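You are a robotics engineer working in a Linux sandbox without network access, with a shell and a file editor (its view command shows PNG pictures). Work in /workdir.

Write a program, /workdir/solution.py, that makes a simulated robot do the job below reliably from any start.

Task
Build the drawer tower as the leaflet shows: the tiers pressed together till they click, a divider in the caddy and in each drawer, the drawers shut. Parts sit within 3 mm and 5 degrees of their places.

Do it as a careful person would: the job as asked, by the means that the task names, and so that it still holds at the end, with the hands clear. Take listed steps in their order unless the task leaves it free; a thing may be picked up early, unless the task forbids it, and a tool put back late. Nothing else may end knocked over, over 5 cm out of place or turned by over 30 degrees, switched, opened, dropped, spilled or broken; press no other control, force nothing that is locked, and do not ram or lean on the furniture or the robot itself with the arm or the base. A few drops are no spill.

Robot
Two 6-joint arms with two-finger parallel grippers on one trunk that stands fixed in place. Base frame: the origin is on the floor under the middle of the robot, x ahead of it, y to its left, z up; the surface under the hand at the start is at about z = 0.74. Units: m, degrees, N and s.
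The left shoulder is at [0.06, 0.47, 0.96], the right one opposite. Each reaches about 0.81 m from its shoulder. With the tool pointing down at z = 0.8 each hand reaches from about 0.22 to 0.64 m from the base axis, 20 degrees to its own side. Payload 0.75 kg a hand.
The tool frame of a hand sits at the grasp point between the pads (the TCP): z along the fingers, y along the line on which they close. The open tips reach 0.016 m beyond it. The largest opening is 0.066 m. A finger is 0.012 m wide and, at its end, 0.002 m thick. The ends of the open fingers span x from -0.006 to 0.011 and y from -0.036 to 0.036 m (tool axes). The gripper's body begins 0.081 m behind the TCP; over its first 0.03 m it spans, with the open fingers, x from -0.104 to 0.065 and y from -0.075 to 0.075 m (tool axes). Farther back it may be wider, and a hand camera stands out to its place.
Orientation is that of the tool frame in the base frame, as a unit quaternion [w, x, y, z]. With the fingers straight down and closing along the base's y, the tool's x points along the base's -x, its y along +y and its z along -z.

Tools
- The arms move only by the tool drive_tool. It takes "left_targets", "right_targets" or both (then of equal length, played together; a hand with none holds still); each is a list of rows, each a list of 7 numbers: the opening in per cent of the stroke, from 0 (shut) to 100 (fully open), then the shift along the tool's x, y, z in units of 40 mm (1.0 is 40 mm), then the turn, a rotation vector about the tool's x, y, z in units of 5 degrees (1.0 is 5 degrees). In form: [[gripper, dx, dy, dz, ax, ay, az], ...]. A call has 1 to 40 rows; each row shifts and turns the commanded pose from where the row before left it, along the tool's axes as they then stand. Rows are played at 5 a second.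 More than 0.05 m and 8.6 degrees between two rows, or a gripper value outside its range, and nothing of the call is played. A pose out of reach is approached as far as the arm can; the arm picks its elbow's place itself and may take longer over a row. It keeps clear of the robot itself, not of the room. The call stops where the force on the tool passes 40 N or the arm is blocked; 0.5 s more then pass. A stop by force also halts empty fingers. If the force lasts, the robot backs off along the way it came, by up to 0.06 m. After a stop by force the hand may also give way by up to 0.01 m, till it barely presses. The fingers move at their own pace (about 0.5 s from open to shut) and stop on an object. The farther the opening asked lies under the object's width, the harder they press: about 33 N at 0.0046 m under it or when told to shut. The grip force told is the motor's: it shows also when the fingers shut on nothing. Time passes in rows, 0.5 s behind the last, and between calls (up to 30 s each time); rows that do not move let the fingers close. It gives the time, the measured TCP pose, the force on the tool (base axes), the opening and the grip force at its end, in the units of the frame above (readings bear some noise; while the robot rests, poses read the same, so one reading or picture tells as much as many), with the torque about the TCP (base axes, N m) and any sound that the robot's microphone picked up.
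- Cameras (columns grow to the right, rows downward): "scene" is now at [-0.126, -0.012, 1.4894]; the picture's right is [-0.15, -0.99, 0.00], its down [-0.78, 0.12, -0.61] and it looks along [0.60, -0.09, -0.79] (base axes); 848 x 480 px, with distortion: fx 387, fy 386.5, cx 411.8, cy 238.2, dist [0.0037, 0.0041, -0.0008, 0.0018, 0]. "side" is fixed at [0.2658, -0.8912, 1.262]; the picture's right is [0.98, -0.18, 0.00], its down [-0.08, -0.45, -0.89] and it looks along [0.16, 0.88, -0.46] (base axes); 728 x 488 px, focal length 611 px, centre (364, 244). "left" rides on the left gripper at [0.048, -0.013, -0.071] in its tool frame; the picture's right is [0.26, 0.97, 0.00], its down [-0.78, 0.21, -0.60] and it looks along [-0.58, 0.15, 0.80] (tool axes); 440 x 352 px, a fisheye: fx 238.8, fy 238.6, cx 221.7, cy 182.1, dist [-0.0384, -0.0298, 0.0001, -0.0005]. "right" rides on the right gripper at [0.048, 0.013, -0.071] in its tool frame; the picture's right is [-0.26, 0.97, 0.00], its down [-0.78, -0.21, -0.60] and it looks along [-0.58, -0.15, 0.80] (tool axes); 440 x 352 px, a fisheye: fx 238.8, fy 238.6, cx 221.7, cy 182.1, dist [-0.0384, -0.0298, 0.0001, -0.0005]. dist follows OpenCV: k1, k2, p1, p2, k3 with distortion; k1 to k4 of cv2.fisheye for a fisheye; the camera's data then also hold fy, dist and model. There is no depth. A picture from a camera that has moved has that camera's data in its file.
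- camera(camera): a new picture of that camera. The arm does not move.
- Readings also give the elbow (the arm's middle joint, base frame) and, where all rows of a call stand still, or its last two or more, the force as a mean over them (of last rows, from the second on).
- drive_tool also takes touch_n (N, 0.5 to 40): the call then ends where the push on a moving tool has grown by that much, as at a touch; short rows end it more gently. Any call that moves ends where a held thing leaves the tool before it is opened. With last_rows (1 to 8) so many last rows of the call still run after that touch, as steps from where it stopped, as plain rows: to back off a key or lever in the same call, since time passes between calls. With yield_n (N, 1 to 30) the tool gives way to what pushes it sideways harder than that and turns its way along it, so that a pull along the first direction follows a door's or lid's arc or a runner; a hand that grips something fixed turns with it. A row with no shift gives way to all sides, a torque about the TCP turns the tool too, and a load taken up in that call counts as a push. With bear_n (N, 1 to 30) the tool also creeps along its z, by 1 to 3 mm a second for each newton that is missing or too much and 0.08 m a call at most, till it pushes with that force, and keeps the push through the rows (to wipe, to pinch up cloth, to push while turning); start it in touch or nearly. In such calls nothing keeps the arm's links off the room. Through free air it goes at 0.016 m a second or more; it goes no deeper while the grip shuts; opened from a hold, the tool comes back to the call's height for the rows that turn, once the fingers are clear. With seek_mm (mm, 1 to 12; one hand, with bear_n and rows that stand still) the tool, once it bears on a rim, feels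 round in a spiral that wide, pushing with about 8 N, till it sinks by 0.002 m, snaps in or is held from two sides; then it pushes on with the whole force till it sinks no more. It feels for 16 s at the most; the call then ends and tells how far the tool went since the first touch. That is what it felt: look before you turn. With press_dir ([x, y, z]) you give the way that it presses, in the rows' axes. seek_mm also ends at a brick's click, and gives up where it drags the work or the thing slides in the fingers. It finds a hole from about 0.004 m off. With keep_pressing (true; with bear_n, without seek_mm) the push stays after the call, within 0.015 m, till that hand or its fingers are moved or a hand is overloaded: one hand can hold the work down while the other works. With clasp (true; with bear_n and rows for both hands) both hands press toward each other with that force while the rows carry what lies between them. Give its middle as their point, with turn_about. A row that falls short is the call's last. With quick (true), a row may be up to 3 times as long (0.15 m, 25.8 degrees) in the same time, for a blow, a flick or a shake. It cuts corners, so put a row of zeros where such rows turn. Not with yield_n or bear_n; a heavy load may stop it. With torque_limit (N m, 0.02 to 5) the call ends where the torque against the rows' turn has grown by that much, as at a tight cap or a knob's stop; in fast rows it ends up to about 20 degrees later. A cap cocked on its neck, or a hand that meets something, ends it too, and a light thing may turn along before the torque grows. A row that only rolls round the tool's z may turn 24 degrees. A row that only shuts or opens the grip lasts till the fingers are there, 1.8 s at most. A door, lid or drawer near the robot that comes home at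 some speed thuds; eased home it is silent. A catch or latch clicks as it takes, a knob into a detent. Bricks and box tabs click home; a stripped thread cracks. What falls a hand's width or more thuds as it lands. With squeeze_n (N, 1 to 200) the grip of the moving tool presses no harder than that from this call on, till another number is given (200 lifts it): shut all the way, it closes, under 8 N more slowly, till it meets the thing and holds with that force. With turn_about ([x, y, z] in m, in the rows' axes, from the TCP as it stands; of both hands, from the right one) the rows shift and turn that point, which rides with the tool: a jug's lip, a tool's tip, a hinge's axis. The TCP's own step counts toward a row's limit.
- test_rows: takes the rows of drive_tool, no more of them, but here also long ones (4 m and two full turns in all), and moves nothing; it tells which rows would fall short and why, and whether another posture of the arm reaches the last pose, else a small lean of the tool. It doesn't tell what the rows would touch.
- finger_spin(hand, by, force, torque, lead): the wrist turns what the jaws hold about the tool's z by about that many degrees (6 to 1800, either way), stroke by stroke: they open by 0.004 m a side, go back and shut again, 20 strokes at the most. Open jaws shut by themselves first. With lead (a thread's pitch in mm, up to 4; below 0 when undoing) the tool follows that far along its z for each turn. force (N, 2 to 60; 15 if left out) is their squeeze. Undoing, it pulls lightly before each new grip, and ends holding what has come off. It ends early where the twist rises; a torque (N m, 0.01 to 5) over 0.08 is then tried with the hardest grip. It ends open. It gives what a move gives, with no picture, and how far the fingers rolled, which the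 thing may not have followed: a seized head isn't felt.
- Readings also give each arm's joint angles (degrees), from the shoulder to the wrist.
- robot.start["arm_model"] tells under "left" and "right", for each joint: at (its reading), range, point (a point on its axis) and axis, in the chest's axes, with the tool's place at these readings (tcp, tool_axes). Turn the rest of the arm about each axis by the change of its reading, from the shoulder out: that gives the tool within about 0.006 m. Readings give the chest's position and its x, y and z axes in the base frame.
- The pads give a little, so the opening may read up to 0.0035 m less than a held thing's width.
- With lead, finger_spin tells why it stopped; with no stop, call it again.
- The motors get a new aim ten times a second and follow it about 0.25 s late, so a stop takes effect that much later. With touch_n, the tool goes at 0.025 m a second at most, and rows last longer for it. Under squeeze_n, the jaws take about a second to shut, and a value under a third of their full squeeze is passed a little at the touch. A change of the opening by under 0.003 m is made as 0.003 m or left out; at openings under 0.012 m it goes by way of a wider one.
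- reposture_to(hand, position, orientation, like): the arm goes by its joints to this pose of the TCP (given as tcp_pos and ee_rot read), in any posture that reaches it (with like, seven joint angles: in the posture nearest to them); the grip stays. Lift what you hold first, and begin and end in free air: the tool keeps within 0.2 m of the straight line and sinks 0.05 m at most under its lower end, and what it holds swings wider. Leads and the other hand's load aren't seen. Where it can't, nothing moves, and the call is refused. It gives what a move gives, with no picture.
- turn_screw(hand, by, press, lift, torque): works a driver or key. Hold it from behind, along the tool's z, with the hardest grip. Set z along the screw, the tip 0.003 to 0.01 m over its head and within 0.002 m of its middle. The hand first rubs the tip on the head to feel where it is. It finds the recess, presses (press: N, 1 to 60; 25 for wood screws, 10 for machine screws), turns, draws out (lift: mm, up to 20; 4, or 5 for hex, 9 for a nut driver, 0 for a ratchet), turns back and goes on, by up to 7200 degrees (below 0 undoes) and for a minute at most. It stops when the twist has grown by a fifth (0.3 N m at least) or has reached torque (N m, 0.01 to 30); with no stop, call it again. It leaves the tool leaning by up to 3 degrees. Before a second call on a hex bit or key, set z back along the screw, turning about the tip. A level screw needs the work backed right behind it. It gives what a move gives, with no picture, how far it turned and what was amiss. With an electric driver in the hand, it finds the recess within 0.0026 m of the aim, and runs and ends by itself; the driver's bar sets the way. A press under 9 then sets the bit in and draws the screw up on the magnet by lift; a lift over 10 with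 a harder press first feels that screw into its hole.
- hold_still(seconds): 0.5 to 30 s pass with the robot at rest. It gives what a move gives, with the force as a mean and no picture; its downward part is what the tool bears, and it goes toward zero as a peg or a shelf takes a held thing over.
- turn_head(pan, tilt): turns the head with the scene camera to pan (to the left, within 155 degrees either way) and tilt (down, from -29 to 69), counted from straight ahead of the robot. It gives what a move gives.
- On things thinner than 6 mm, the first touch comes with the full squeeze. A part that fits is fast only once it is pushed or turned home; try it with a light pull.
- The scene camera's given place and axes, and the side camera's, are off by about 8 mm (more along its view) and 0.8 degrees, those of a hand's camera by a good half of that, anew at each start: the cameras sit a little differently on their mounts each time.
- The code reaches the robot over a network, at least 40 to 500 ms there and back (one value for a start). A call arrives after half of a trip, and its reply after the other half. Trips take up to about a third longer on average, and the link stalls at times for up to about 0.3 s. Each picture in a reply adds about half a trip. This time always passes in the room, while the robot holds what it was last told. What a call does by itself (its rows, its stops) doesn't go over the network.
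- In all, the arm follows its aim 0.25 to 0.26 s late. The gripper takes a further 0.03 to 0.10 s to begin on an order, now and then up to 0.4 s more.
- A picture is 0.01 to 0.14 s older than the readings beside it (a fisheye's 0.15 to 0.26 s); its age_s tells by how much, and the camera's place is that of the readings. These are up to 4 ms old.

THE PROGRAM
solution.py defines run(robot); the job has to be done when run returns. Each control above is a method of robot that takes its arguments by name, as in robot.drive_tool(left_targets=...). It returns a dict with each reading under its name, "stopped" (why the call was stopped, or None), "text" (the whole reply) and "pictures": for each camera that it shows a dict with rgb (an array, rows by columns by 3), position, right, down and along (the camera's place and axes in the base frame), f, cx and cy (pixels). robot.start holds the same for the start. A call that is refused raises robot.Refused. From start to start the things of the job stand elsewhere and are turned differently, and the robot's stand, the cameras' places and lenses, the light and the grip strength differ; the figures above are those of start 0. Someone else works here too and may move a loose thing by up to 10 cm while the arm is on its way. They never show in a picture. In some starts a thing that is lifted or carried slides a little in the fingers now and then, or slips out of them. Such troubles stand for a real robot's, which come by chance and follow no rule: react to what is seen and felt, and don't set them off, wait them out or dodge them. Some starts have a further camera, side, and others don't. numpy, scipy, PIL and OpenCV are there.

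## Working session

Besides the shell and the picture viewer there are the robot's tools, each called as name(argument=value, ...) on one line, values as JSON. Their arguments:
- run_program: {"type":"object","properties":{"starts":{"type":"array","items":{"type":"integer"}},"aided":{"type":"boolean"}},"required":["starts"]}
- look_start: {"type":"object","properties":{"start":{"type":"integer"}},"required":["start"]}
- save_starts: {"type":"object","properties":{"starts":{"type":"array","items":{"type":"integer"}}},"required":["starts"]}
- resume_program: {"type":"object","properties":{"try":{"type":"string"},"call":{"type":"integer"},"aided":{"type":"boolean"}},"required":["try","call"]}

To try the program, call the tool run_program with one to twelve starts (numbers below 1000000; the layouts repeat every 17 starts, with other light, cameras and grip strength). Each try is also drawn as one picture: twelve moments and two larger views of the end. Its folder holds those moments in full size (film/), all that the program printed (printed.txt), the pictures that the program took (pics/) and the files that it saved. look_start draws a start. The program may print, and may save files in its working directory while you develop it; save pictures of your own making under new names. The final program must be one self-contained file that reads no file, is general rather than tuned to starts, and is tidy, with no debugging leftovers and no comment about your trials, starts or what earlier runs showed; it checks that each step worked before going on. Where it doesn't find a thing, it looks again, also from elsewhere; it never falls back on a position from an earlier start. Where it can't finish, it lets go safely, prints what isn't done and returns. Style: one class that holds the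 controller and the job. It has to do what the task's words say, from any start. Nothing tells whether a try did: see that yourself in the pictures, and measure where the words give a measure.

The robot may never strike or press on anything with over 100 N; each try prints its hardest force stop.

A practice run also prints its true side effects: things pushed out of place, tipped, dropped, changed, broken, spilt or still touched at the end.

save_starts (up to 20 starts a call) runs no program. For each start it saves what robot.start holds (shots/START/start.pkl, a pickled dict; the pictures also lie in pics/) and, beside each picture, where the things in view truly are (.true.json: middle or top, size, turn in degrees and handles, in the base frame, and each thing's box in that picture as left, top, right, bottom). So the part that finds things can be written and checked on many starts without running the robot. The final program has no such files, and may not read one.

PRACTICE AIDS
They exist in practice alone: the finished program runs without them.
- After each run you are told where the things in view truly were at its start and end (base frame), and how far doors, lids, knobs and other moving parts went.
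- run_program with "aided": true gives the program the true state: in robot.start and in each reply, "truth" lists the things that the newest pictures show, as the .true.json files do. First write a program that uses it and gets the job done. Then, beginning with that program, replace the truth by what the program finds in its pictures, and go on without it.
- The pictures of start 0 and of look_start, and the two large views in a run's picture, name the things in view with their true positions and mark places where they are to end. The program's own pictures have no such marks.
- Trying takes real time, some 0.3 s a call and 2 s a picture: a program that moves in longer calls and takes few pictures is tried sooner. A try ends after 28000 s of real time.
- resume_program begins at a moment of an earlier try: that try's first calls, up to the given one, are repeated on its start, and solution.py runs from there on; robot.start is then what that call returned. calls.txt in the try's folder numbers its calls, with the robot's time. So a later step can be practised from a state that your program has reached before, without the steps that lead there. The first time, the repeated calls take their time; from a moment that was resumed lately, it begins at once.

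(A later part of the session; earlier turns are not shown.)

```bash
cd /workdir; cat dev/src/2_vision.py dev/src/3_belief.py
```

```text
# ---------------------------------------------------------------- vision

TAPS = np.arange(-10, 10.1, 0.5)
BLUR = 1.1
HUE = np.float32([[0.06, 0], [0.06, -2], [0.06, 2]])  # mostly blue against green, in which the dividers stand out
RANDOM = np.random.default_rng(0)


def prepare(data):
    """A picture with its lens, and a mask of where the robot's own black parts fill it."""
    rgb = np.asarray(data['rgb'], np.float32)
    smooth = cv2.GaussianBlur(rgb, (0, 0), 1.0)
    bright = smooth.max(2)
    level = np.percentile(bright, 70)
    dark = (bright < 0.42 * level) & (bright - smooth.min(2) < 0.12 * level)
    blind = cv2.dilate(cv2.morphologyEx(dark.astype(np.uint8), cv2.MORPH_OPEN, np.ones((7, 7))), np.ones((7, 7)))
    blind[:4] = blind[-4:] = blind[:, :4] = blind[:, -4:] = 1
    axes = Rotation.from_matrix(np.array([data['right'], data['down'], data['along']]).T).as_matrix()
    return Record(rgb=rgb, smooth=smooth, level=level, blind=blind, read=pose(axes, data['position']),
                  focal=np.array([data['f'], data.get('fy', data['f'])]), centre=np.array([data['cx'], data['cy']]),
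                  dist=np.asarray(data.get('dist', np.zeros(5)), float), fisheye=data.get('model') == 'fisheye')


def project(pic, points):
    """The pixels of points given in the camera's axes."""
    x, y, z = np.moveaxis(points, -1, 0)
    k = pic.dist
    if pic.fisheye:
        r = np.hypot(x, y) + 1e-12
        t = np.minimum(np.arctan2(r, z), 1.3)
        scale = t * (1 + t**2 * (k[0] + t**2 * (k[1] + t**2 * (k[2] + t**2 * k[3])))) / r
        u, v = x * scale, y * scale
    else:
        x, y = x / np.maximum(z, 1e-3), y / np.maximum(z, 1e-3)
        r2 = np.minimum(x * x + y * y, 3)
        scale = 1 + r2 * (k[0] + r2 * (k[1] + r2 * k[4]))
        u = x * scale + 2 * k[2] * x * y + k[3] * (r2 + 2 * x * x)
        v = y * scale + k[2] * (r2 + 2 * y * y) + 2 * k[3] * x * y
    return np.stack([u, v], -1) * pic.focal + pic.centre


def sample(image, uv):
    return cv2.remap(image, uv.astype(np.float32), None, cv2.INTER_LINEAR, borderMode=cv2.BORDER_REPLICATE)


def in_sight(pic, uv):
    x, y = np.moveaxis(np.rint(uv).astype(int), -1, 0)
    return pic.blind[y.clip(0, len(pic.blind) - 1), x.clip(0, pic.blind.shape[1] - 1)] == 0


def visible_edges(pic, bodies, k):
    """The edge points of body k that the camera can see, of a plate only the outline.

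    Bodies are (shape, pose in the camera's axes).
    """
    shape, T = bodies[k]
    facing = np.einsum('nsi,ni->ns', shape.sides, unit(inv(T)[:3, 3] - shape.points))
    points = apply(T, shape.points)
    shown = np.where(shape.concave, facing.min(1) > 0.05, facing.max(1) > 0.02) & (points[:, 2] > 0.01)
    keep = np.flatnonzero(shown & (facing.min(1) <= 0.02) if shape.plate else shown)
    for other, place in bodies:
        back = inv(place)
        keep = keep[~hides(other, back[:3, 3], apply(back, points[keep]))]
    points = points[keep]
    uv = project(pic, points)
    slope = np.stack([project(pic, points + d) - uv for d in np.eye(3) * 1e-5], -1) / 1e-5
    tangent = np.einsum('nij,nj->ni', slope, shape.along[keep] @ T[:3, :3].T) * shape.step
    return points, uv, slope, tangent, shape.concave[keep], shape.edge[keep] + 10000 * k, np.full(len(keep), k)


def trace(pic, bodies, count, reach):
    """Searches across the edges of the first count bodies, up to reach pixels to either side.

    Each edge point is matched together with its nearest parallel neighbours, so that a thin rim counts as one
    feature. The other bodies only hide edges. Gives None if next to nothing is in sight.
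    """
    points, uv, slope, tangent, concave, edge, body = map(
        np.concatenate, zip(*(visible_edges(pic, bodies, k) for k in range(len(bodies)))))
    length, tangent = np.linalg.norm(tangent, axis=1), unit(tangent)
    normal = tangent @ [[0, 1], [-1, 0]]
    own = np.flatnonzero((body < count) & in_sight(pic, uv))
    if len(own) < 8:
        return None
    cos, sin = tangent[own] @ tangent.T, normal[own] @ tangent.T
    sideways, across = (axis[own] @ uv.T - (axis[own] * uv[own]).sum(1)[:, None] for axis in (tangent, normal))
    across -= sideways * sin / np.where(abs(cos) > 0.9, cos, 1)
    near = (abs(cos) > 0.9) & (abs(sideways) < 0.6 * length) & (abs(across) < 6) & (edge[own, None] != edge)
    crowded = (near & (body >= count) & (abs(across) < 3.5)).any(1)
    near &= body < count
    steps = np.c_[np.where(near & (across < -0.3), across, -99).max(1), np.zeros(len(own)),
                  np.where(near & (across > 0.3), across, 99).min(1)]
    there = abs(steps) < 50
    uv, normal, length = uv[own], normal[own], np.minimum(length[own], 8)
    weight = length / 6 / there.sum(1) * np.where(concave[own], 0.4, 1) * np.where(crowded, 0.25, 1)

    low, high = (steps * there).min(1)[:, None], (steps * there).max(1)[:, None]
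    window = np.clip(np.minimum(TAPS - low, high - TAPS) / 2 + 2.5, 0, 1)
    basis = erf((TAPS[:, None] - steps[:, None]) / (BLUR * 2**0.5)) / 2 * there[:, None]
    for trend in (np.ones_like(window), TAPS - (low + high) / 2):
        share = np.einsum('nki,nk->ni', basis, trend * window) / (trend**2 * window).sum(1)[:, None]
        basis -= trend[..., None] * share[:, None]
    weighted = (basis * window[..., None]).transpose(0, 2, 1)
    filters = np.linalg.solve(np.linalg.cholesky(weighted @ basis + 0.03 * np.eye(3)), weighted).astype(np.float32)

    line = uv[:, None] + np.arange(-reach - 10, reach + 10.1, 0.5)[:, None] * normal[:, None]
    aside = (tangent[own] * length[:, None] / 3)[:, None]
    profile = sum(sample(pic.rgb, line + k * aside) for k in (-1, 0, 1)) / 3
    profile = profile @ HUE if bodies[0][0].plate else profile
    slid = np.lib.stride_tricks.sliding_window_view(profile, len(TAPS), axis=1)
    energy = ((slid @ filters.transpose(0, 2, 1)[:, None])**2).sum((2, 3)) * in_sight(pic, line[:, 20:-20])
    around = cv2.dilate(energy, np.ones((1, 17)))
    score = energy / (around + (0.15 * pic.level)**2) * np.sqrt(energy / (around + 1e-6))
    a, b, c = energy[:, :-2], energy[:, 1:-1], energy[:, 2:]
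    heights = score[:, 1:-1] * ((b > a) & (b >= c) & (a > 0) & (c > 0))
    best = np.argsort(-heights, axis=1)[:, :4]
    a, b, c, heights = (np.take_along_axis(v, best, 1) for v in (a, b, c, heights))
    peaks = (best + 1) / 2 - reach + 0.25 * np.clip((a - c) / np.minimum(a - 2 * b + c, -1e-9), -1, 1)

    root = bodies[0][1]
    pull = np.einsum('ni,nij->nj', normal, slope[own]) @ root[:3, :3]
    return Record(uv=uv, normal=normal, edge=edge[own], weight=weight, score=score, peaks=peaks, heights=heights,
                  reach=reach, jacobian=np.c_[pull, np.cross(apply(inv(root), points[own]), pull)])


def match(found, steps, width):
    """For trial steps of the traced body: where each edge point is drawn to, and how strongly."""
    pull = found.heights * np.exp(-0.5 * ((found.peaks - (steps @ found.jacobian.T)[..., None]) / width)**2)
    total = pull.sum(-1) + 1e-12
    return (pull * found.peaks).sum(-1) / total, found.weight * total / (total + 0.3)


def search(found, mean, covariance, widths, crowd):
    """The step that lays the traced edges best on the picture's, with its worth under the prior."""
    J, prior = found.jacobian, np.linalg.inv(covariance)
    metric = (J.T * found.weight) @ J / found.weight.sum()

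    def ranked(steps, score):
        k = np.rint((steps @ J.T + found.reach) * 2).astype(int) + 1
        value = np.pad(score, ((0, 0), (1, 1)))[np.arange(len(J)), k.clip(0, score.shape[1] + 1)] @ found.weight
        worth = value - 0.5 * (((steps - mean) @ prior) * (steps - mean)).sum(1)
        order = np.argsort(-worth)[:crowd // 15]
        return steps[order], worth[order[0]], value[order[0]]

    def drawn(steps, width):
        target, weight = match(found, steps, width)
        stiffness = (J.T * weight[:, None]) @ J / width**2 + prior
        return np.linalg.solve(stiffness, ((weight * target) @ J / width**2 + prior @ mean)[..., None])[..., 0]

    def scattered(size, width):
        return RANDOM.normal(size=(size, 6)) @ np.linalg.cholesky(np.linalg.inv(6 * metric / width**2 + prior)).T

    steps = np.r_[np.zeros((1, 6)), scattered(2 * crowd, found.reach * 0.8)]
    for width in widths:
        bell = -0.5 * (np.arange(-5 * width, 5 * width + 1)[None] / 2 / width)**2
        score = np.exp(grey_dilation(np.log(found.score + 1e-6), structure=bell))
        steps = ranked(steps, score)[0]
        steps = ranked(np.r_[steps, np.repeat(steps, 15, 0) + scattered(15 * len(steps), width)], score)[0]
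        steps = np.r_[steps, drawn(drawn(steps, width), width)]
    for width in (1.2, 1, 0.8, 0.7):
        steps = drawn(steps, width)
    steps, worth, value = ranked(steps, found.score)
    return steps[0], worth / (found.weight.sum() + 2), value / (found.weight.sum() + 2)


def locate(pic, group, others, guesses, covariance):
    """Fits a rigid group of parts, each (kind, pose in the first one's axes), from one or more guessed poses.

    Gives the best pose in the camera's axes, its score from 0 to 1, and what the edges alone tell about it.
    """
    def traced(T, reach, fine):
        close = fine and np.linalg.norm(T[:3, 3]) < 0.3
        bodies = [(kind.fine if close else kind.coarse, place)
                  for kind, place in [(kind, T @ local) for kind, local in group] + others]
        return trace(pic, bodies, len(group), reach)

    def improved(fits, reach, widths, crowd, keep):
        better = []
        for fit in fits:
            found = traced(fit.T, reach, crowd > 300)
            if found:
                step, worth, score = search(found, gap(fit.T, fit.guess), covariance, widths, crowd)
                better.append(Record(T=nudge(fit.T, step), guess=fit.guess, worth=worth, score=score))
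        return sorted(better, key=lambda fit: -fit.worth)[:keep]

    first = traced(guesses[0], 2, False)
    doubt = np.sqrt(((first.jacobian @ covariance) * first.jacobian).sum(1).mean()) if first else 10
    fits = [Record(T=T, guess=T) for T in guesses]
    if doubt > 9:
        draws = RANDOM.multivariate_normal(np.zeros(6), covariance, int(min(doubt**2 / 16, 40)))
        fits += [Record(T=nudge(T, step), guess=T) for T in guesses for step in draws]
    if doubt > 2.5 or len(fits) > 1:
        fits = improved(fits, int(np.clip(3 * doubt, 8, 22)), (4, 2, 1), 150, 4)
    fits = improved(fits, 10, (3, 2, 1), 600, 1)
    found = fits and traced(fits[0].T, 3, True)
    if not found:
        return None
    fit = fits[0]
    step, _, score = search(found, gap(fit.T, fit.guess), covariance, (), 15)
    target, weight = match(found, step, 0.9)
    _, edge = np.unique(found.edge, return_inverse=True)
    model_error = 0.25 * MM * np.linalg.norm(found.jacobian[:, :3], axis=1)
    weight = weight / (0.5**2 + (0.35**2 + model_error**2) * np.bincount(edge, weight)[edge] / 2)
    J = found.jacobian.T * weight
    return Record(T=nudge(fit.T, step), score=score, size=found.weight.sum(), found=found, step=step,
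                  information=J @ found.jacobian, evidence=J @ (target - found.jacobian @ step))


def locate_fingertips(pic, mount, opening):
    """How far the fingertips lie, in the tool's axes, from where the camera's given mount puts them."""
    runs = (((30, 0, 0), (0, 0, 0), 10), ((0, 0, 0), (0, 1, 0), 6), ((0, 1, 1), (30, 1, 1), 12))
    points, along = [], []
    for side, (a, b, n) in itertools.product((-1, 1), runs):
        a, b = ((finger_edge(*end) + [0, opening / 2, 0]) * [1, side, 1] for end in (a, b))
        points += [a + (b - a) * (i + 0.5) / n for i in range(n)]
        along += [(b - a) * side] * n
    points, view = np.array(points), inv(mount)
    outward = unit(project(pic, apply(view, points + 0.01 * np.array(along))) - project(pic, apply(view, points)))
    outward = outward @ [[0, -1], [1, 0]]
    light = np.clip(pic.smooth.max(2) / pic.level, 0.2, 0.75)
    best = np.zeros(3)
    for scatter, width in ((6, 5), (2, 3), (1, 2), (0.4, 1.5), (0.15, 1.5)):
        trials = best + RANDOM.normal(size=(2000, 3)) * scatter * MM
        uv = project(pic, apply(view, points + trials[:, None]))
        contrast = (sample(light, uv + width * outward) - sample(light, uv - width * outward)).mean(1)
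        best = trials[contrast.argmax()]
    return best, contrast.max()


CELL = 3 * MM
GROUND = np.stack(np.meshgrid(np.arange(0.12, 0.85, CELL), np.arange(-0.66, 0.66, CELL), indexing='ij'), -1)


def over(board, margin):
    """Tells which cells of the ground lie over the board, that far inside its border."""
    return (abs((GROUND - board[:2, 3]) @ board[:2, :2]) < BOARD - margin).all(-1)


def colour_map(pic, camera, height, board):
    """The picture laid on a level plane, as colours against the grey of the board; NaN where it shows nothing."""
    points = apply(inv(camera), np.dstack([GROUND, np.full(GROUND.shape[:2], height)]))
    uv = project(pic, points)
    shown = (unit(points)[..., 2] > 0.5) & ((uv > 0) & (uv < pic.blind.shape[::-1])).all(-1)
    seen = np.log(sample(pic.smooth, uv) + 6)
    seen -= np.median(seen[shown & in_sight(pic, uv) & over(board, np.array([0.12, 0.06]))], 0)
    seen[~shown] = np.nan
    return np.dstack([seen.mean(2), seen[..., 0] - seen[..., 1], seen[..., 2] - seen[..., 1]])


def coloured(colours, ranges):
    low, high = np.array(ranges).T
    return ((colours > low) & (colours < high)).all(-1).astype(np.float32)


def blobs(mask, radius, count):
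    """The places where a mask has patches of about that radius, the clearest first."""
    inner, outer = (cv2.GaussianBlur(mask, (0, 0), k * radius / CELL) for k in (0.55, 1.2))
    reach = np.minimum(*(np.linalg.norm(GROUND - SHOULDER[hand][:2], axis=-1) for hand in HANDS))
    strength, places = (inner - outer) * (reach < 0.8), []
    while len(places) < count and strength.max() > 0.06:
        places.append(GROUND[np.unravel_index(strength.argmax(), strength.shape)])
        strength[np.linalg.norm(GROUND - places[-1], axis=-1) < 1.6 * radius] = 0
    return places


def find_board(pic, camera):
    """The board's pose: the rectangle of its size that has grey inside its border and wood outside."""
    colours = colour_map(pic, camera, BOARD_TOP, shift(0.43) @ turn('z', -np.pi / 2))
    grey = coloured(colours, ((-0.4, 0.2), (-0.08, 0.08), (-0.08, 0.08)))
    wood = coloured(colours, ((-0.6, 0.6), (0.14, 0.4), (-0.55, -0.2)))
    offsets = np.stack(np.meshgrid(*[np.arange(-136, 137) * CELL] * 2, indexing='ij'), -1)
    best = (-np.inf, None)
    for angle in np.arange(-120, -59, 1.5) * DEG:
        outside = (abs(offsets @ turn('z', angle)[:2, :2]) - BOARD).max(-1)
        kernel = ((outside < 0) & (outside > -0.03)) * 1.0 - ((outside > 0) & (outside < 0.015))
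        fit = cv2.filter2D(grey - wood, -1, kernel, borderType=cv2.BORDER_CONSTANT)
        if fit.max() > best[0]:
            best = fit.max(), shift(*GROUND[np.unravel_index(fit.argmax(), fit.shape)], BOARD_TOP) @ turn('z', angle)
< truncated lines 280-389 >
...the thing is held, else on its seat."""
        node = self.nodes[name]
        if node.parent not in HANDS:
            return np.diag(spread(mm * np.array([1, 1, 0.05]), degrees * np.array([0.05, 0.05, 1]))**2)
        carry = adjoint(inv(node.T)) * spread(mm * np.array([1, 0.08, 1]), degrees * np.array([0.15, 1, 0.15]))
        return carry @ carry.T

    def loosen(self, name, covariance):
        slots = self.nodes[name].slots
        self.covariance[slots, slots] += covariance

    def attach(self, name, parent):
        """From now on the thing moves with this parent."""
        node, change = self.nodes[name], np.eye(len(self.covariance))
        change[node.slots] = self.sensitivity(name, parent)
        self.covariance = change @ self.covariance @ change.T
        node.T, node.parent = self.place(name, parent), parent

    def lay_flat(self, name, parent, height):
        """The thing stands level in its parent's axes, with its origin at that height."""
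        self.attach(name, parent)
        self.loosen(name, np.diag(spread([1.5, 1.5, 5], [5, 5, 1.5])**2))
        T = self.nodes[name].T
        self.assume(name, parent, shift(*T[:2, 3], height) @ turn('z', heading(T)),
                    spread([1e3, 1e3, 0.2], [0.15, 0.15, 1e3]))

    def parts(self, sort=None):
        return [name for name, node in self.nodes.items() if node.kind and sort in (None, node.sort)]

    def family(self, name):
        """A thing and all that rides on it."""
        return [name] + [part for child in self.parts() if self.nodes[child].parent == name for part in self.family(child)]

    def root(self, name):
        parent = self.nodes[name].parent
        return self.root(parent) if parent in self.parts() else name

    def held(self, holder, sort=None):
        """What a hand or a part holds, if anything."""
        return next((name for name in self.parts(sort) if self.nodes[name].parent == holder), None)

    def loose(self, sort=None):
        """The parts that stand on the board or in their holders."""
        return [name for name in self.parts(sort) if self.nodes[name].sort != 'holder'
                and self.nodes[name].parent in ('board', *self.parts('holder'))]

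    def centre(self, name):
        kind = self.nodes[name].kind
        return apply(self.place(name), (kind.low + kind.high) / 2)

    def lying(self, kind, xy):
        """The likely height of a loose part at that place, and how unsure its height and tilt are."""
        inside = (BOARD - abs(apply(inv(self.place('board')), [*xy, BOARD_TOP])[:2])).min()
        if inside > 25 * MM:
            return -kind.low[2], 0.3, 0.2
        return -kind.low[2] - BOARD_THICKNESS * np.clip(0.3 - inside / 0.1, 0, 1), 5, 4

    def suppose(self, name, sort, T, mm, degrees):
        """Enters a loose part as standing at about the place and heading of T, yet to be seen from close by."""
        height, rise, tilt = self.lying(KINDS[sort], T[:2, 3])
        self.add(name, 'board', inv(self.place('board')) @ self.level(*T[:2, 3], heading(T), height),
                 spread([mm, mm, rise], [tilt, tilt, degrees]), sort)
        self.nodes[name].sure, self.nodes[name].lead = False, 0

    def level(self, x, y, angle, height):
        """A level pose on the board, given in the base frame."""
        board = self.place('board')
        local = inv(board) @ shift(x, y, BOARD_TOP) @ turn('z', angle)
        return board @ shift(*local[:2, 3], height) @ turn('z', heading(local))

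    # ------------------------------------------------------------ looking

    def snap(self, camera):
        time.sleep(0.25)  # a picture is up to that much older than its readings
        pic = prepare(self.robot.camera(camera=camera)['pictures'][camera])
        pic.camera = f'{camera} camera'
        if camera == 'scene':
            self.head = pic.read
        return pic

    def calibrate(self, hand, pic):
        """Learns where a hand's camera sits from the fingertips in its picture."""
        camera = f'{hand} camera'
        mount = self.place(camera, hand)
        error, contrast = locate_fingertips(pic, mount, self.arms[hand].opening)
        if contrast > 0.22:
            tip = pose(p=TIP)
            carry = adjoint(inv(tip))
            self.fuse(hand, camera, inv(mount) @ pose(p=error), carry.T @ np.diag(spread(0.8, 1e3)**-2) @ carry)
        return contrast > 0.22

    def neighbours(self, pic, T, group):
        """The things that may hide a group which lies at T in the camera's axes."""
        seen = [(self.nodes[name].kind, self.place(name, pic.camera)) for name in self.parts() if name not in group]
        return [(kind, place) for kind, place in seen if np.linalg.norm(place[:3, 3] - T[:3, 3]) < 0.2]

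    def fit(self, pic, group, stray=0, step=pose()):
        """Fits a rigid group of things to a picture, about a step from where the first is believed to be."""
        T = self.place(group[0], pic.camera)
        covariance = self.doubt(group[0], pic.camera) + np.diag(spread(1.2, 0.8)**2) + stray
        return locate(pic, [(self.nodes[name].kind, self.place(name, group[0])) for name in group],
                      self.neighbours(pic, T, group), [T @ step], covariance)

    def orient(self, pic, name):
        """Weighs whether a box stands as believed or turned half round, and turns the belief if so."""
        node = self.nodes[name]
        if node.lead > CLEAR_LEAD or 'divider' in name:
            return
        middle = (node.kind.low + node.kind.high) / 2
        half = shift(0, middle[1]) @ turn('z', np.pi) @ shift(0, -middle[1])
        fits = [self.fit(pic, [name], step=step) for step in (pose(), half)]
        if all(fits) and max(fit.score for fit in fits) > GOOD_FIT:
            node.lead += fits[0].score - fits[1].score
        if node.lead < 0:
            node.T, node.lead = node.T @ half, -node.lead
            carry = np.eye(len(self.covariance))
            carry[node.slots, node.slots] = adjoint(half)
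            self.covariance = carry @ self.covariance @ carry.T

    def measure(self, pic, name, group=None, stray=None):
        """Fits a thing to a picture and takes the result in. Gives the fit's score, or 0 if it was not seen.

        With stray, a covariance, it is also sought that much farther from where it is believed to be.
        """
        group = group or self.family(name)
        fit, strayed = self.fit(pic, group), False
        score = fit.score if fit else 0
        good, better = (0.55, 0.12) if 'divider' in name else (0.72, 0.06)
        if stray is not None and score < good:
            wider = self.fit(pic, group, stray)
            if wider and wider.score > max(GOOD_FIT, score + better):
                fit, strayed = wider, True
        if fit is None or fit.score < FAIR_FIT:
            return 0

        def surprise():
            step = gap(self.place(name, pic.camera), fit.T)
            return step @ np.linalg.solve(fit.information @ self.doubt(name, pic.camera) + np.eye(6), fit.information @ step)

        self.surprise = surprise()
        if strayed or (stray is not None and self.nodes[name].parent in HANDS and surprise() > 25):
            self.loosen(name, stray)
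        trust = min(1, 20 / (surprise() + 1e-9))**2
        self.fuse(name, pic.camera, fit.T, trust * fit.information, trust * fit.evidence)
        return fit.score

    def see(self, pic, name):
        """Measures a part with the boxes that it belongs to, allowing for slides. Gives the score, as measure does."""
        root = self.root(name)
        if self.nodes[root].sort == 'holder':
            return self.measure(pic, name)
        group = [part for part in self.family(root) if part == root or 'divider' not in part]
        return self.measure(pic, root, group, self.sliding(root, 6, 5))

    def expect(self, camera, name):
        """Measures a part in a new picture; if it is not there, it has to be found anew."""
        pic = self.snap(camera)
        self.orient(pic, name)
        if not self.see(pic, name):
            self.nodes[self.root(name)].sure = False
            raise RuntimeError(f'the {name} is not where it should be')

    def in_view(self, pic, name):
        """The share of a thing that is neither outside the picture nor behind the robot's fingers."""
        points = apply(self.place(name, pic.camera), self.nodes[name].kind.coarse.points)
        return (in_sight(pic, project(pic, points)) & (points[:, 2] > 0.01)).mean()

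    def inspect(self, name):
        """Looks closely at a loose thing with a hand's camera, and at its neighbours in the same picture."""
        node = self.nodes[name]
        hand = min(HANDS, key=lambda hand: np.linalg.norm(self.centre(name) - SHOULDER[hand]) + 0.25 * bool(self.held(hand)))
        for swing, elevation in ((0, 50), (35, 60), (-35, 45)):
            T, target = self.place(name), self.centre(name)
            x, y, _ = T[:3, 1] * np.sign(T[:3, 1] @ (target - SHOULDER[hand]))
            self.watch(hand, target, np.arctan2(y, x) + swing * DEG, elevation * DEG, 0.22)
            pic = self.snap(hand)
            seen = {part: apply(inv(self.place(pic.camera)), self.centre(part)) for part in self.loose()}
            for part in sorted(seen, key=lambda part: np.linalg.norm(seen[part]) + ('divider' in part)):
                distance = np.linalg.norm(seen[part])
                if part == name or (distance < 0.29 and seen[part][2] > 0.7 * distance and self.in_view(pic, part) > 0.6):
                    self.orient(pic, part)
                    if self.see(pic, part) > (FAIR_FIT if 'divider' in part else GOOD_FIT + 0.05):
                        self.nodes[part].sure = True
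            if node.sure and (node.lead > CLEAR_LEAD or 'divider' in name):
                break
        return node.sure

    def detect(self, pic, sort, count):
        """The likeliest places of boxes of one sort that no known thing accounts for, as fits to a picture."""
        kind, camera = KINDS[sort], self.place(pic.camera)
        unsure = [name for name in self.loose() if not self.nodes[name].sure]
        known = [self.centre(name)[:2] for name in self.loose() if name not in unsure and 'divider' not in name]
        mask = coloured(colour_map(pic, camera, BOARD_TOP + 0.02, self.place('board')), kind.colour)
        fits = []
        for xy in blobs(mask, 0.05, count + 4):
            height, _, tilt = self.lying(kind, xy)
            guesses = [inv(camera) @ shift(*xy, BOARD_TOP + height) @ turn('z', a) for a in np.arange(0, 360, 20) * DEG]
            if all(np.linalg.norm(xy - place) > 0.06 for place in known):
                fits.append(locate(pic, [(kind, pose())], self.neighbours(pic, guesses[0], unsure), guesses,
                                   np.diag(spread([12, 12, 3], [2 + tilt / 2] * 2 + [8])**2)))
        return sorted((fit for fit in fits if fit and fit.size > 20 and fit.score > 0.45), key=lambda fit: -fit.score)

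    def enter(self, name, sort, pic, fit):
        """Enters a loose part where a fit shows it."""
        self.suppose(name, sort, self.place(pic.camera) @ fit.T, 30, 10)
        self.fuse(name, pic.camera, fit.T, fit.information / 4)

    def new_name(self, sort):
        return sort if PARTS[sort] == 1 else f'{sort} {len(self.parts(sort)) + 1}'

    def survey(self, pic):
        """Enters the boxes, and the dividers in their holders, that a picture shows and that are still wanted."""
        missing = {sort: count - len(self.parts(sort)) for sort, count in PARTS.items() if len(self.parts(sort)) < count}
        boxes = [(fit, sort) for sort, count in missing.items() if 'divider' not in sort
                 for fit in self.detect(pic, sort, count)]
        for fit, sort in sorted(boxes, key=lambda box: -box[0].score):
            xy = (self.place(pic.camera) @ fit.T)[:2, 3]
            taken = any(np.linalg.norm(self.centre(name)[:2] - xy) < 0.075 for name in self.loose() if 'divider' not in name)
            if not taken and len(self.parts(sort)) < PARTS[sort]:
                self.enter(self.new_name(sort), sort, pic, fit)
        board = self.place('board')
        for sort in filter(lambda sort: 'divider' in sort, missing):
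            colours = colour_map(pic, self.place(pic.camera), BOARD_TOP + 0.6 * KINDS[sort].high[2], board)
            for xy, angle in strips(coloured(colours, KINDS[sort].colour) * over(board, 0)):
                taken = any(np.linalg.norm(self.centre(name)[:2] - xy) < 0.025 for name in self.parts(sort))
                if not taken and len(self.parts(sort)) < PARTS[sort]:
                    name = self.new_name(sort)
                    holder = f'holder of {name}'
                    self.add(holder, 'board', inv(board) @ self.level(*xy, angle, 0), spread([30, 30, 0.2], [0.2, 0.2, 5]), 'holder')
                    self.assume(holder, pic.camera, self.place(holder, pic.camera), spread([4, 4, 1e3], 1e3))
                    self.add(name, holder, pose(), spread([0.5, 0.3, 0.2], [1, 0.2, 0.3]), sort)
                    self.nodes[name].sure = False

    def overviews(self):
        """Pictures of the work: from the head, and then from each hand over its half of the board."""
        self.park()
        yield self.snap('scene')
        for hand, side in zip(HANDS, (-1, 1)):
            self.watch(hand, apply(self.place('board'), [side * 0.17, 0, 0]), side * 40 * DEG, 65 * DEG, 0.36)
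            yield self.snap(hand)
            self.park()

    def find(self, name):
        """Seeks a box that has been moved or has fallen, first in overviews and then where it was last."""
        node, last = self.nodes[name], self.place(name)
        if len(self.family(name)) > 1:
            if not self.inspect(name):
                self.park()
                self.measure(self.snap('scene'), name, stray=self.sliding(name, 50, 10))
            return node.sure or self.inspect(name)
        for pic in self.overviews():
            camera = self.place(pic.camera)
            fits = self.detect(pic, node.sort, PARTS[node.sort])
            for fit in sorted(fits, key=lambda fit: np.linalg.norm(gap(camera @ fit.T, last)[:2]) - fit.score)[:2]:
                self.suppose(name, node.sort, camera @ fit.T, 8, 5)
                if self.inspect(name):
                    return True
            self.suppose(name, node.sort, last, 15, 12)
            if self.inspect(name):
                return True
        return False

    def review(self):
        """Looks over the board, and finds anew whatever is no longer where it was."""
        self.park()
        pic = self.snap('scene')
        for name in self.loose():
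            if 'divider' not in name and self.nodes[name].sure:
                self.nodes[name].sure = self.measure(pic, name) > GOOD_FIT
        for name in self.loose():
            if not self.nodes[name].sure and not (self.inspect(name) if 'divider' in name else self.find(name)):
                raise RuntimeError(f'the {name} is nowhere to be found')
```

```bash
cd /workdir; tail -n 14 dev/src/2_vision.py; sed -n 1,102p dev/src/3_belief.py
```

```text
        if fit.max() > best[0]:
            best = fit.max(), shift(*GROUND[np.unravel_index(fit.argmax(), fit.shape)], BOARD_TOP) @ turn('z', angle)
    return best[1]


def strips(mask):
    """The middles and headings of a mask's long patches, the largest first."""
    count, labels = cv2.connectedComponents(mask.astype(np.uint8))
    found = []
    for patch in sorted((GROUND[labels == k] for k in range(1, count)), key=len, reverse=True):
        if len(patch) > 25:
            along = np.linalg.eigh(np.cov(patch.T))[1][:, 1]
            found.append((patch.mean(0), np.arctan2(along[1], along[0])))
    return found


# ---------------------------------------------------------------- the controller and the job

PARTS = {'white casing': 1, 'caddy': 1, 'pink casing': 1, 'teal casing': 1, 'drawer': 3,
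         'purple divider': 3, 'yellow divider': 1}
TIERS = ('white casing', 'pink casing', 'teal casing', 'caddy')
BASE = TIERS[0]
TRIES = 5
FAIR_FIT, GOOD_FIT = 0.42, 0.5
CLEAR_LEAD = 0.12              # how much better a box has to fit one way round than the other
PINCH_OPEN, RELEASE_OPEN = 28 * MM, 16 * MM
OUT, AJAR = 118 * MM, 22 * MM  # how far a drawer stands out before it enters, and when it is let go
SITE, LANE = np.array([[[-64, -70], [64, 78]], [[-60, -210], [60, -58]]]) * MM  # kept free, in the tower's axes
SLOT = {'shut drawer': np.array([1, 30.5, 43.5]) * MM, 'caddy': np.array([8, 42.5, 51]) * MM}  # y, top of ribs, rim above


class TowerBuilder:
    """Keeps a belief about the arms, cameras and parts, moves the arms by it, and does the leaflet's steps."""

    def __init__(self, robot):
        self.robot = robot
        self.covariance = np.zeros((0, 0))
        self.nodes = {}
        self.arms = {}
        self.head = pose()
        self.site = None
        self.done = self.troubles = self.clicks = 0
        for hand in HANDS:
            q = self.read_joints(robot.start, hand)
            self.arms[hand] = Record(q=q, aim=q, way=np.zeros(6), slack=SLACK, grip=STROKE,
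                                     opening=robot.start[f'{hand}_opening'], bias=np.zeros(12), slots=self.extend(np.r_[OFFSET, WANDER]))
            mount = inv(chain(hand, q)[0]) @ prepare(robot.start['pictures'][hand]).read
            self.add(f'{hand} camera', hand, mount, spread(4, 0.5))
        self.add('scene camera', 'head', pose(), spread(9, 0.8))

    # ------------------------------------------------------------ belief: a tree of poses with one covariance

    def extend(self, deviations):
        n = len(self.covariance)
        self.covariance = np.pad(self.covariance, (0, len(deviations)))
        self.covariance[n:, n:] = np.diag(deviations**2)
        return slice(n, n + len(deviations))

    def add(self, name, parent, T, deviations, kind=None):
        """Enters a thing at the pose T in its parent's axes, forgetting all that was known of it."""
        slots = self.nodes[name].slots if name in self.nodes else self.extend(deviations)
        self.covariance[slots] = self.covariance[:, slots] = 0
        self.covariance[slots, slots] = np.diag(deviations**2)
        self.nodes[name] = Record(parent=parent, T=T, slots=slots, kind=KINDS.get(kind), sort=kind, sure=True, lead=1)

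    def linearised(self, name):
        """A thing's pose in the base frame, and how it moves with the errors of the belief."""
        if name in self.nodes:
            node = self.nodes[name]
            T, J = self.linearised(node.parent)
            T = T @ node.T
            J[:, node.slots] += adjoint(T)
            return T, J
        J = np.zeros((6, len(self.covariance)))
        if name not in HANDS:
            return (self.head if name == 'head' else pose()), J
        arm = self.arms[name]
        T, places, axes = chain(name, arm.q + self.offsets(name))
        J[:, arm.slots] = np.tile(np.c_[np.cross(places, axes), axes].T, 2)
        return T, J

    def offsets(self, hand):
        return self.arms[hand].bias.reshape(2, 6).sum(0)

    def place(self, name, frame=None):
        return inv(self.linearised(frame)[0]) @ self.linearised(name)[0]

    def sensitivity(self, name, frame):
        T, J = self.linearised(name)
        return adjoint(inv(T)) @ (J - self.linearised(frame)[1])

    def doubt(self, name, frame):
        H = self.sensitivity(name, frame)
        return H @ self.covariance @ H.T

    def fuse(self, name, frame, T, information, evidence=0):
        """Takes in a measurement that a thing lies at T in the axes of another."""
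        H = self.sensitivity(name, frame)
        gain = self.covariance @ H.T @ np.linalg.inv(information @ self.doubt(name, frame) + np.eye(6))
        change = gain @ (information @ gap(self.place(name, frame), T) + evidence)
        self.covariance -= gain @ information @ H @ self.covariance
        self.covariance = (self.covariance + self.covariance.T) / 2
        for node in self.nodes.values():
            node.T = nudge(node.T, change[node.slots])
        for arm in self.arms.values():
            arm.bias = arm.bias + change[arm.slots]

    def assume(self, name, frame, T, deviations):
        self.fuse(name, frame, T, np.diag(deviations**-2))

    def sliding(self, name, mm, degrees):
        """The covariance of a slide by about that much: between the pads if the thing is held, else on its seat."""
        node = self.nodes[name]
        if node.parent not in HANDS:
            return np.diag(spread(mm * np.array([1, 1, 0.05]), degrees * np.array([0.05, 0.05, 1]))**2)
        carry = adjoint(inv(node.T)) * spread(mm * np.array([1, 0.08, 1]), degrees * np.array([0.15, 1, 0.15]))
```

```bash
cd /workdir; cat dev/src/4_motion.py
```

```text
    # ------------------------------------------------------------ moving

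    @staticmethod
    def read_joints(reply, hand):
        w, x, y, z = reply[f'{hand}_ee_rot']
        return joints(hand, pose(Rotation.from_quat([x, y, z, w]).as_matrix(), reply[f'{hand}_tcp_pos']))

    def take(self, reply):
        """Takes in a reply's readings. The farther an arm has moved, the less is known of its wandering errors."""
        for hand, arm in self.arms.items():
            q = self.read_joints(reply, hand)
            arm.opening = reply[f'{hand}_opening']
            if np.linalg.norm(gap(chain(hand, q)[0], chain(hand, arm.q)[0]) / spread(0.3, 0.1)) > 1:
                kept = np.exp(-np.linalg.norm(q - arm.q) / 0.7 - 0.015)
                slots = slice(arm.slots.start + 6, arm.slots.stop)
                self.covariance[slots] *= kept
                self.covariance[:, slots] *= kept
                self.covariance[slots, slots] += np.diag((1 - kept**2) * WANDER**2)
                arm.bias[6:] *= kept
                arm.q = q
        self.clicks += 'snap' in (reply.get('heard') or '')
        return reply

    def drive(self, hand, path, grip=None, **options):
        """Leads a hand through joint readings, aiming ahead of each joint by its friction. Gives the last reply.

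        With grip, the jaws go evenly to that opening on the way.
        """
        arm = self.arms[hand]
        aims, last = [arm.aim], arm.q
        for q in path:
            step = np.where(((q - last) * arm.way > 0) | (abs(q - last) > 0.06 * DEG), q - last, 0)
            way = np.where(step != 0, np.sign(step), arm.way)
            aim = aims[-1] + step + (way - arm.way) * arm.slack
            size = gap(chain(hand, aims[-1])[0], chain(hand, aim)[0]).reshape(2, 3)
            rows = int((np.linalg.norm(size, axis=1) / [0.04, 7 * DEG]).max()) + 1
            aims += list(np.linspace(aims[-1], aim, rows + 1)[1:])
            last, arm.way = last + step, way
        poses = [chain(hand, aim)[0] for aim in aims]
        grips = np.linspace(arm.grip, arm.grip if grip is None else grip, len(poses))
        rows = [np.r_[np.clip(100 * g / STROKE, 0, 100), gap(A, B) / spread(40, 5)].tolist()
                for g, A, B in zip(grips[1:], poses, poses[1:])]
        arm.aim, arm.grip = aims[-1], grips[-1]
        for i in range(0, len(rows), 40):
            reply = self.take(self.robot.drive_tool(**{f'{hand}_targets': rows[i:i + 40]}, **options))
            if reply['stopped'] or 'out of reach' in reply['text']:
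                self.resync(hand)
                break
        self.check_grips(hand, reply['stopped'] or '')
        if reply['stopped']:
            raise RuntimeError(f'the {hand} arm stopped: {reply["stopped"]}')
        return reply

    def check_grips(self, moved, stop):
        """A part that has left the fingers is taken to lie below them till it is found."""
        for hand, arm in self.arms.items():
            name = self.held(hand)
            if name and (arm.opening < 0.8 * MM or (hand == moved and 'left the tool' in stop)):
                self.suppose(name, self.nodes[name].sort, self.place(name), 15, 12)
                raise RuntimeError(f'the {name} has slipped out of the fingers')

    def resync(self, hand):
        """In free air the aim lies within friction of the readings."""
        arm = self.arms[hand]
        arm.aim = arm.q + SAG + arm.way * arm.slack

    def set_grip(self, hand, opening, rows=1, **options):
        return self.drive(hand, [self.arms[hand].q] * rows, opening, **options)

    def posture(self, hand, T):
        """The joint readings at which the tool truly stands at T."""
        return joints(hand, T) - self.offsets(hand)

    def glide(self, name, goal, stride=8 * MM, **options):
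        """Moves a hand, or what it holds, straight to a pose."""
        hand = name if name in HANDS else self.nodes[name].parent
        start, grip = self.place(name), self.place(hand, name)
        step = gap(start, goal)
        count = int(max(np.linalg.norm(step[:3]) / stride, np.linalg.norm(step[3:]) / (3 * DEG))) + 1
        path = [self.posture(hand, nudge(start, step * k / count) @ grip) for k in range(1, count + 1)]
        return self.drive(hand, np.clip(path, LOWEST - 2 * DEG, HIGHEST + 2 * DEG), **options)

    def trim(self, name, goal, tolerance):
        """One move of a hand, or what it holds, to a pose close by, unless that promises nothing. Tells if it moved.

        A small one uses only the joints that are worth it, since a joint that has to turn back does so unevenly.
        How far it then overshoots teaches its friction.
        """
        hand = name if name in HANDS else self.nodes[name].parent
        arm, error = self.arms[hand], gap(self.place(name), goal) / tolerance
        effect, tries = self.sensitivity(name, None)[:, arm.slots][:, :6] / tolerance[:, None], []
        for used in list(itertools.product((1, 0), repeat=6))[:-1]:
            A = effect * used
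            step = np.linalg.solve(A.T @ A + np.eye(6) / (10 * DEG)**2, A.T @ error)
            scatter = np.where(step * arm.way < 0, 0.08 * DEG + 0.25 * arm.slack, 0.07 * DEG)
            tries.append((((error - A @ step)**2).sum() + ((A * scatter)**2).sum(), step))
        left, step = min(tries, key=lambda tried: tried[0])
        if left > 0.75 * (error**2).sum():
            return False
        q, way = np.clip(arm.q + step, LOWEST - 2 * DEG, HIGHEST + 2 * DEG), arm.way
        self.drive(hand, [q])
        overshoot = np.clip((arm.q - q) * arm.way + 0.05 * DEG, -0.4 * DEG, 0.4 * DEG) * (arm.way != way)
        arm.slack = np.clip(arm.slack - [0.1, 0.25, 0.15, 0.08, 0.08, 0.08] * overshoot, 0.2 * SLACK, 2 * SLACK)
        return True

    def settle(self, name, goal, tolerance):
        """Brings a hand, or what it holds, within a tolerance of a pose by the readings."""
        for _ in range(4):
            if (abs(gap(self.place(name), goal)) < tolerance).all() or not self.trim(name, goal, tolerance):
                break

    def creep(self, name, goal, tolerance, stride=4 * MM):
        """Goes to a pose in short moves, each of which also takes out what the last one erred."""
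        start = self.place(name)
        way = apply(inv(goal), start[:3, 3]) * (tolerance[:3] == tolerance[:3].max())
        count = int(np.linalg.norm(way) / stride + 0.5)
        for k in range(count - 1, -1, -1):
            self.trim(name, goal @ pose(p=way * k / count), tolerance)
        self.settle(name, goal, tolerance)

    def obstacles(self, arm=None, moved=None):
        """What a hand has to keep clear of: the parts that lie about, some maybe moved, and the given arm."""
        places = {name: self.place(name) for name in self.parts() if self.nodes[self.root(name)].parent not in HANDS}
        places.update(moved or {})
        blocks = [(inv(T), low, high) for name, T in places.items()
                  for low, high in zip(self.nodes[name].kind.fine.low, self.nodes[name].kind.fine.high)]
        board = inv(self.place('board')) if 'board' in self.nodes else None
        blocks.append((pose(), [-1, -1, 0], [0.18, 1, 0.84]))
        if board is not None:
            blocks.append((board, [-0.4, BOARD[1] + 0.08, 0], [0.4, 1, 0.27]))
        frames, low, high = map(np.array, zip(*blocks))
        return Record(frames=frames, middle=(low + high) / 2, half=(high - low) / 2, board=board,
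                      spheres=self.spheres(arm, self.arms[arm].q, self.arms[arm].grip) if arm else np.zeros((0, 4)))

    def spheres(self, hand, q, opening, loaded=True):
        """Spheres in the base frame that stand for an arm and what it holds."""
        T, places, _ = chain(hand, q + self.offsets(hand))
        spheres, name = hand_spheres(opening), self.held(hand)
        if name and loaded:
            points = apply(self.nodes[name].T, self.nodes[name].kind.coarse.points[::3])
            spheres = np.vstack([spheres, np.c_[points, np.zeros(len(points))]])
        return np.vstack([np.c_[apply(T, spheres[:, :3]), spheres[:, 3]], arm_spheres(places)])

    @staticmethod
    def clearance(spheres, world):
        """The least distance from the spheres to the obstacles."""
        points, radii = spheres[:, :3], spheres[:, 3]
        local = points @ world.frames[:, :3, :3].transpose(0, 2, 1) + (world.frames[:, :3, 3] - world.middle)[:, None]
        room = np.linalg.norm(np.maximum(abs(local) - world.half[:, None], 0), axis=2).min(0)
        floor = np.full(len(points), BOARD_TOP - BOARD_THICKNESS)
        if world.board is not None:
            u, v, _ = apply(world.board, points).T
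            floor[(abs(u) < BOARD[0]) & (abs(v) < BOARD[1])] = BOARD_TOP
            floor[(radii > 0) & (v > 0) & ((abs(u) > BOARD[0]) | (v > BOARD[1]))] = BOARD_TOP + 0.06
        room = np.minimum(np.minimum(room, points[:, 2] - floor), 0.66 - abs(points[:, 1]))
        if len(world.spheres):
            room = np.minimum(room, (cdist(points, world.spheres[:, :3]) - world.spheres[:, 3]).min(1) - 10 * MM)
        return (room - radii).min()

    def route(self, hand, goal):
        """A path to a posture that keeps clear of everything, as little lifted as will do; None if there is none."""
        arm, world = self.arms[hand], self.obstacles(OTHER[hand])

        def room(q):
            return self.clearance(self.spheres(hand, q, max(arm.grip, arm.opening)), world)

        def lifted(q, degrees):
            return np.clip(q + np.array([0, -1, 0, 0, 1, 0]) * degrees * DEG, LOWEST - 2 * DEG, HIGHEST + 2 * DEG)

        ends, best = [(q, room(q) - 3 * MM) for q in (arm.q, goal)], (-20 * MM, None)
        lifts = sorted(itertools.product((0, 5, 10, 18, 28), repeat=2), key=sum)
        for detour, (a, b) in itertools.product(([], [self.parking(hand)]), lifts):
            corners = [arm.q, lifted(arm.q, a), *detour, lifted(goal, b), goal]
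            path = [q for p, r in zip(corners, corners[1:]) if abs(r - p).max() > 0
                    for q in np.linspace(p, r, int(np.linalg.norm((r - p) / [3, 3, 4, 7, 6, 7]) / DEG) + 2)[1:]]
            spare = np.inf
            for q in path:
                wanted = min(0.03, *(least + 0.06 * np.linalg.norm(q - end) for end, least in ends))
                spare = min(spare, (room(q) - wanted) * (1 if wanted > 25 * MM else 3))
                if spare < best[0]:
                    break
            if spare > 0:
                return path or [goal]
            if spare > best[0] + 2 * MM:
                best = spare, path
        return best[1]

    def travel(self, hand, goal):
        """Takes a hand through free air to a posture; the other arm makes way if it must."""
        for _ in range(3):
            path = self.route(hand, goal)
            if path is None and abs(self.arms[OTHER[hand]].q - self.parking(OTHER[hand])).max() > 5 * DEG:
                aside = self.route(OTHER[hand], self.parking(OTHER[hand]))
                if aside:
                    self.drive(OTHER[hand], aside)
                    path = self.route(hand, goal)
            if path is None:
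                raise RuntimeError(f'the {hand} arm finds no free way')
            self.drive(hand, path)
            if len(path) > 3:
                self.resync(hand)
            if (abs(gap(chain(hand, self.arms[hand].q)[0], chain(hand, goal)[0])) < spread(10, 4)).all():
                return
        raise RuntimeError(f'the {hand} arm does not arrive')

    @staticmethod
    def parking(hand):
        return joints(hand, shift(0.33, 0.44 * np.sign(SHOULDER[hand][1]), 1.08) @ turn('y', -15 * DEG) @ DOWN)

    def park(self, *hands):
        for hand in hands or HANDS:
            if abs(self.arms[hand].q - self.parking(hand)).max() > 5 * DEG:
                self.travel(hand, self.parking(hand))

    def watch(self, hand, target, azimuth, elevation, distance, coming=()):
        """Puts a hand's camera where it sees a point from about that direction, clear of the spheres to come."""
        world = self.obstacles(OTHER[hand])
        if len(coming):
            world.spheres = coming
        mount = self.place(f'{hand} camera', hand)
        thick = world.spheres[world.spheres[:, 3] > 0]
        choices = itertools.product(range(-90, 91, 15), (0, -10, 10, 20, 30), (0, 0.025, 0.05, 0.09), range(-90, 91, 18))
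        for swing, tilt, back, roll in sorted(choices, key=lambda c: np.linalg.norm(np.divide(c, (25, 12, 0.03, 90)))):
            sight = pose(p=target) @ turn('z', azimuth + swing * DEG) @ turn('y', np.pi / 2 + elevation + tilt * DEG)
            camera = sight @ shift(z=-distance - back) @ turn('z', roll * DEG + np.pi / 2) @ turn('x', -20 * DEG)
            q = self.posture(hand, camera @ inv(mount))
            if leeway(q) < 3 * DEG or self.clearance(self.spheres(hand, q, STROKE), world) < 0.02:
                continue
            ray = np.linspace(camera[:3, 3], target, 12)
            if (cdist(ray, thick[:, :3]) > thick[:, 3] + 0.015).all():
                self.arms[hand].grip = 0 if self.held(hand) else STROKE
                return self.travel(hand, q)
        raise RuntimeError(f'the {hand} camera finds no place to look from')
```

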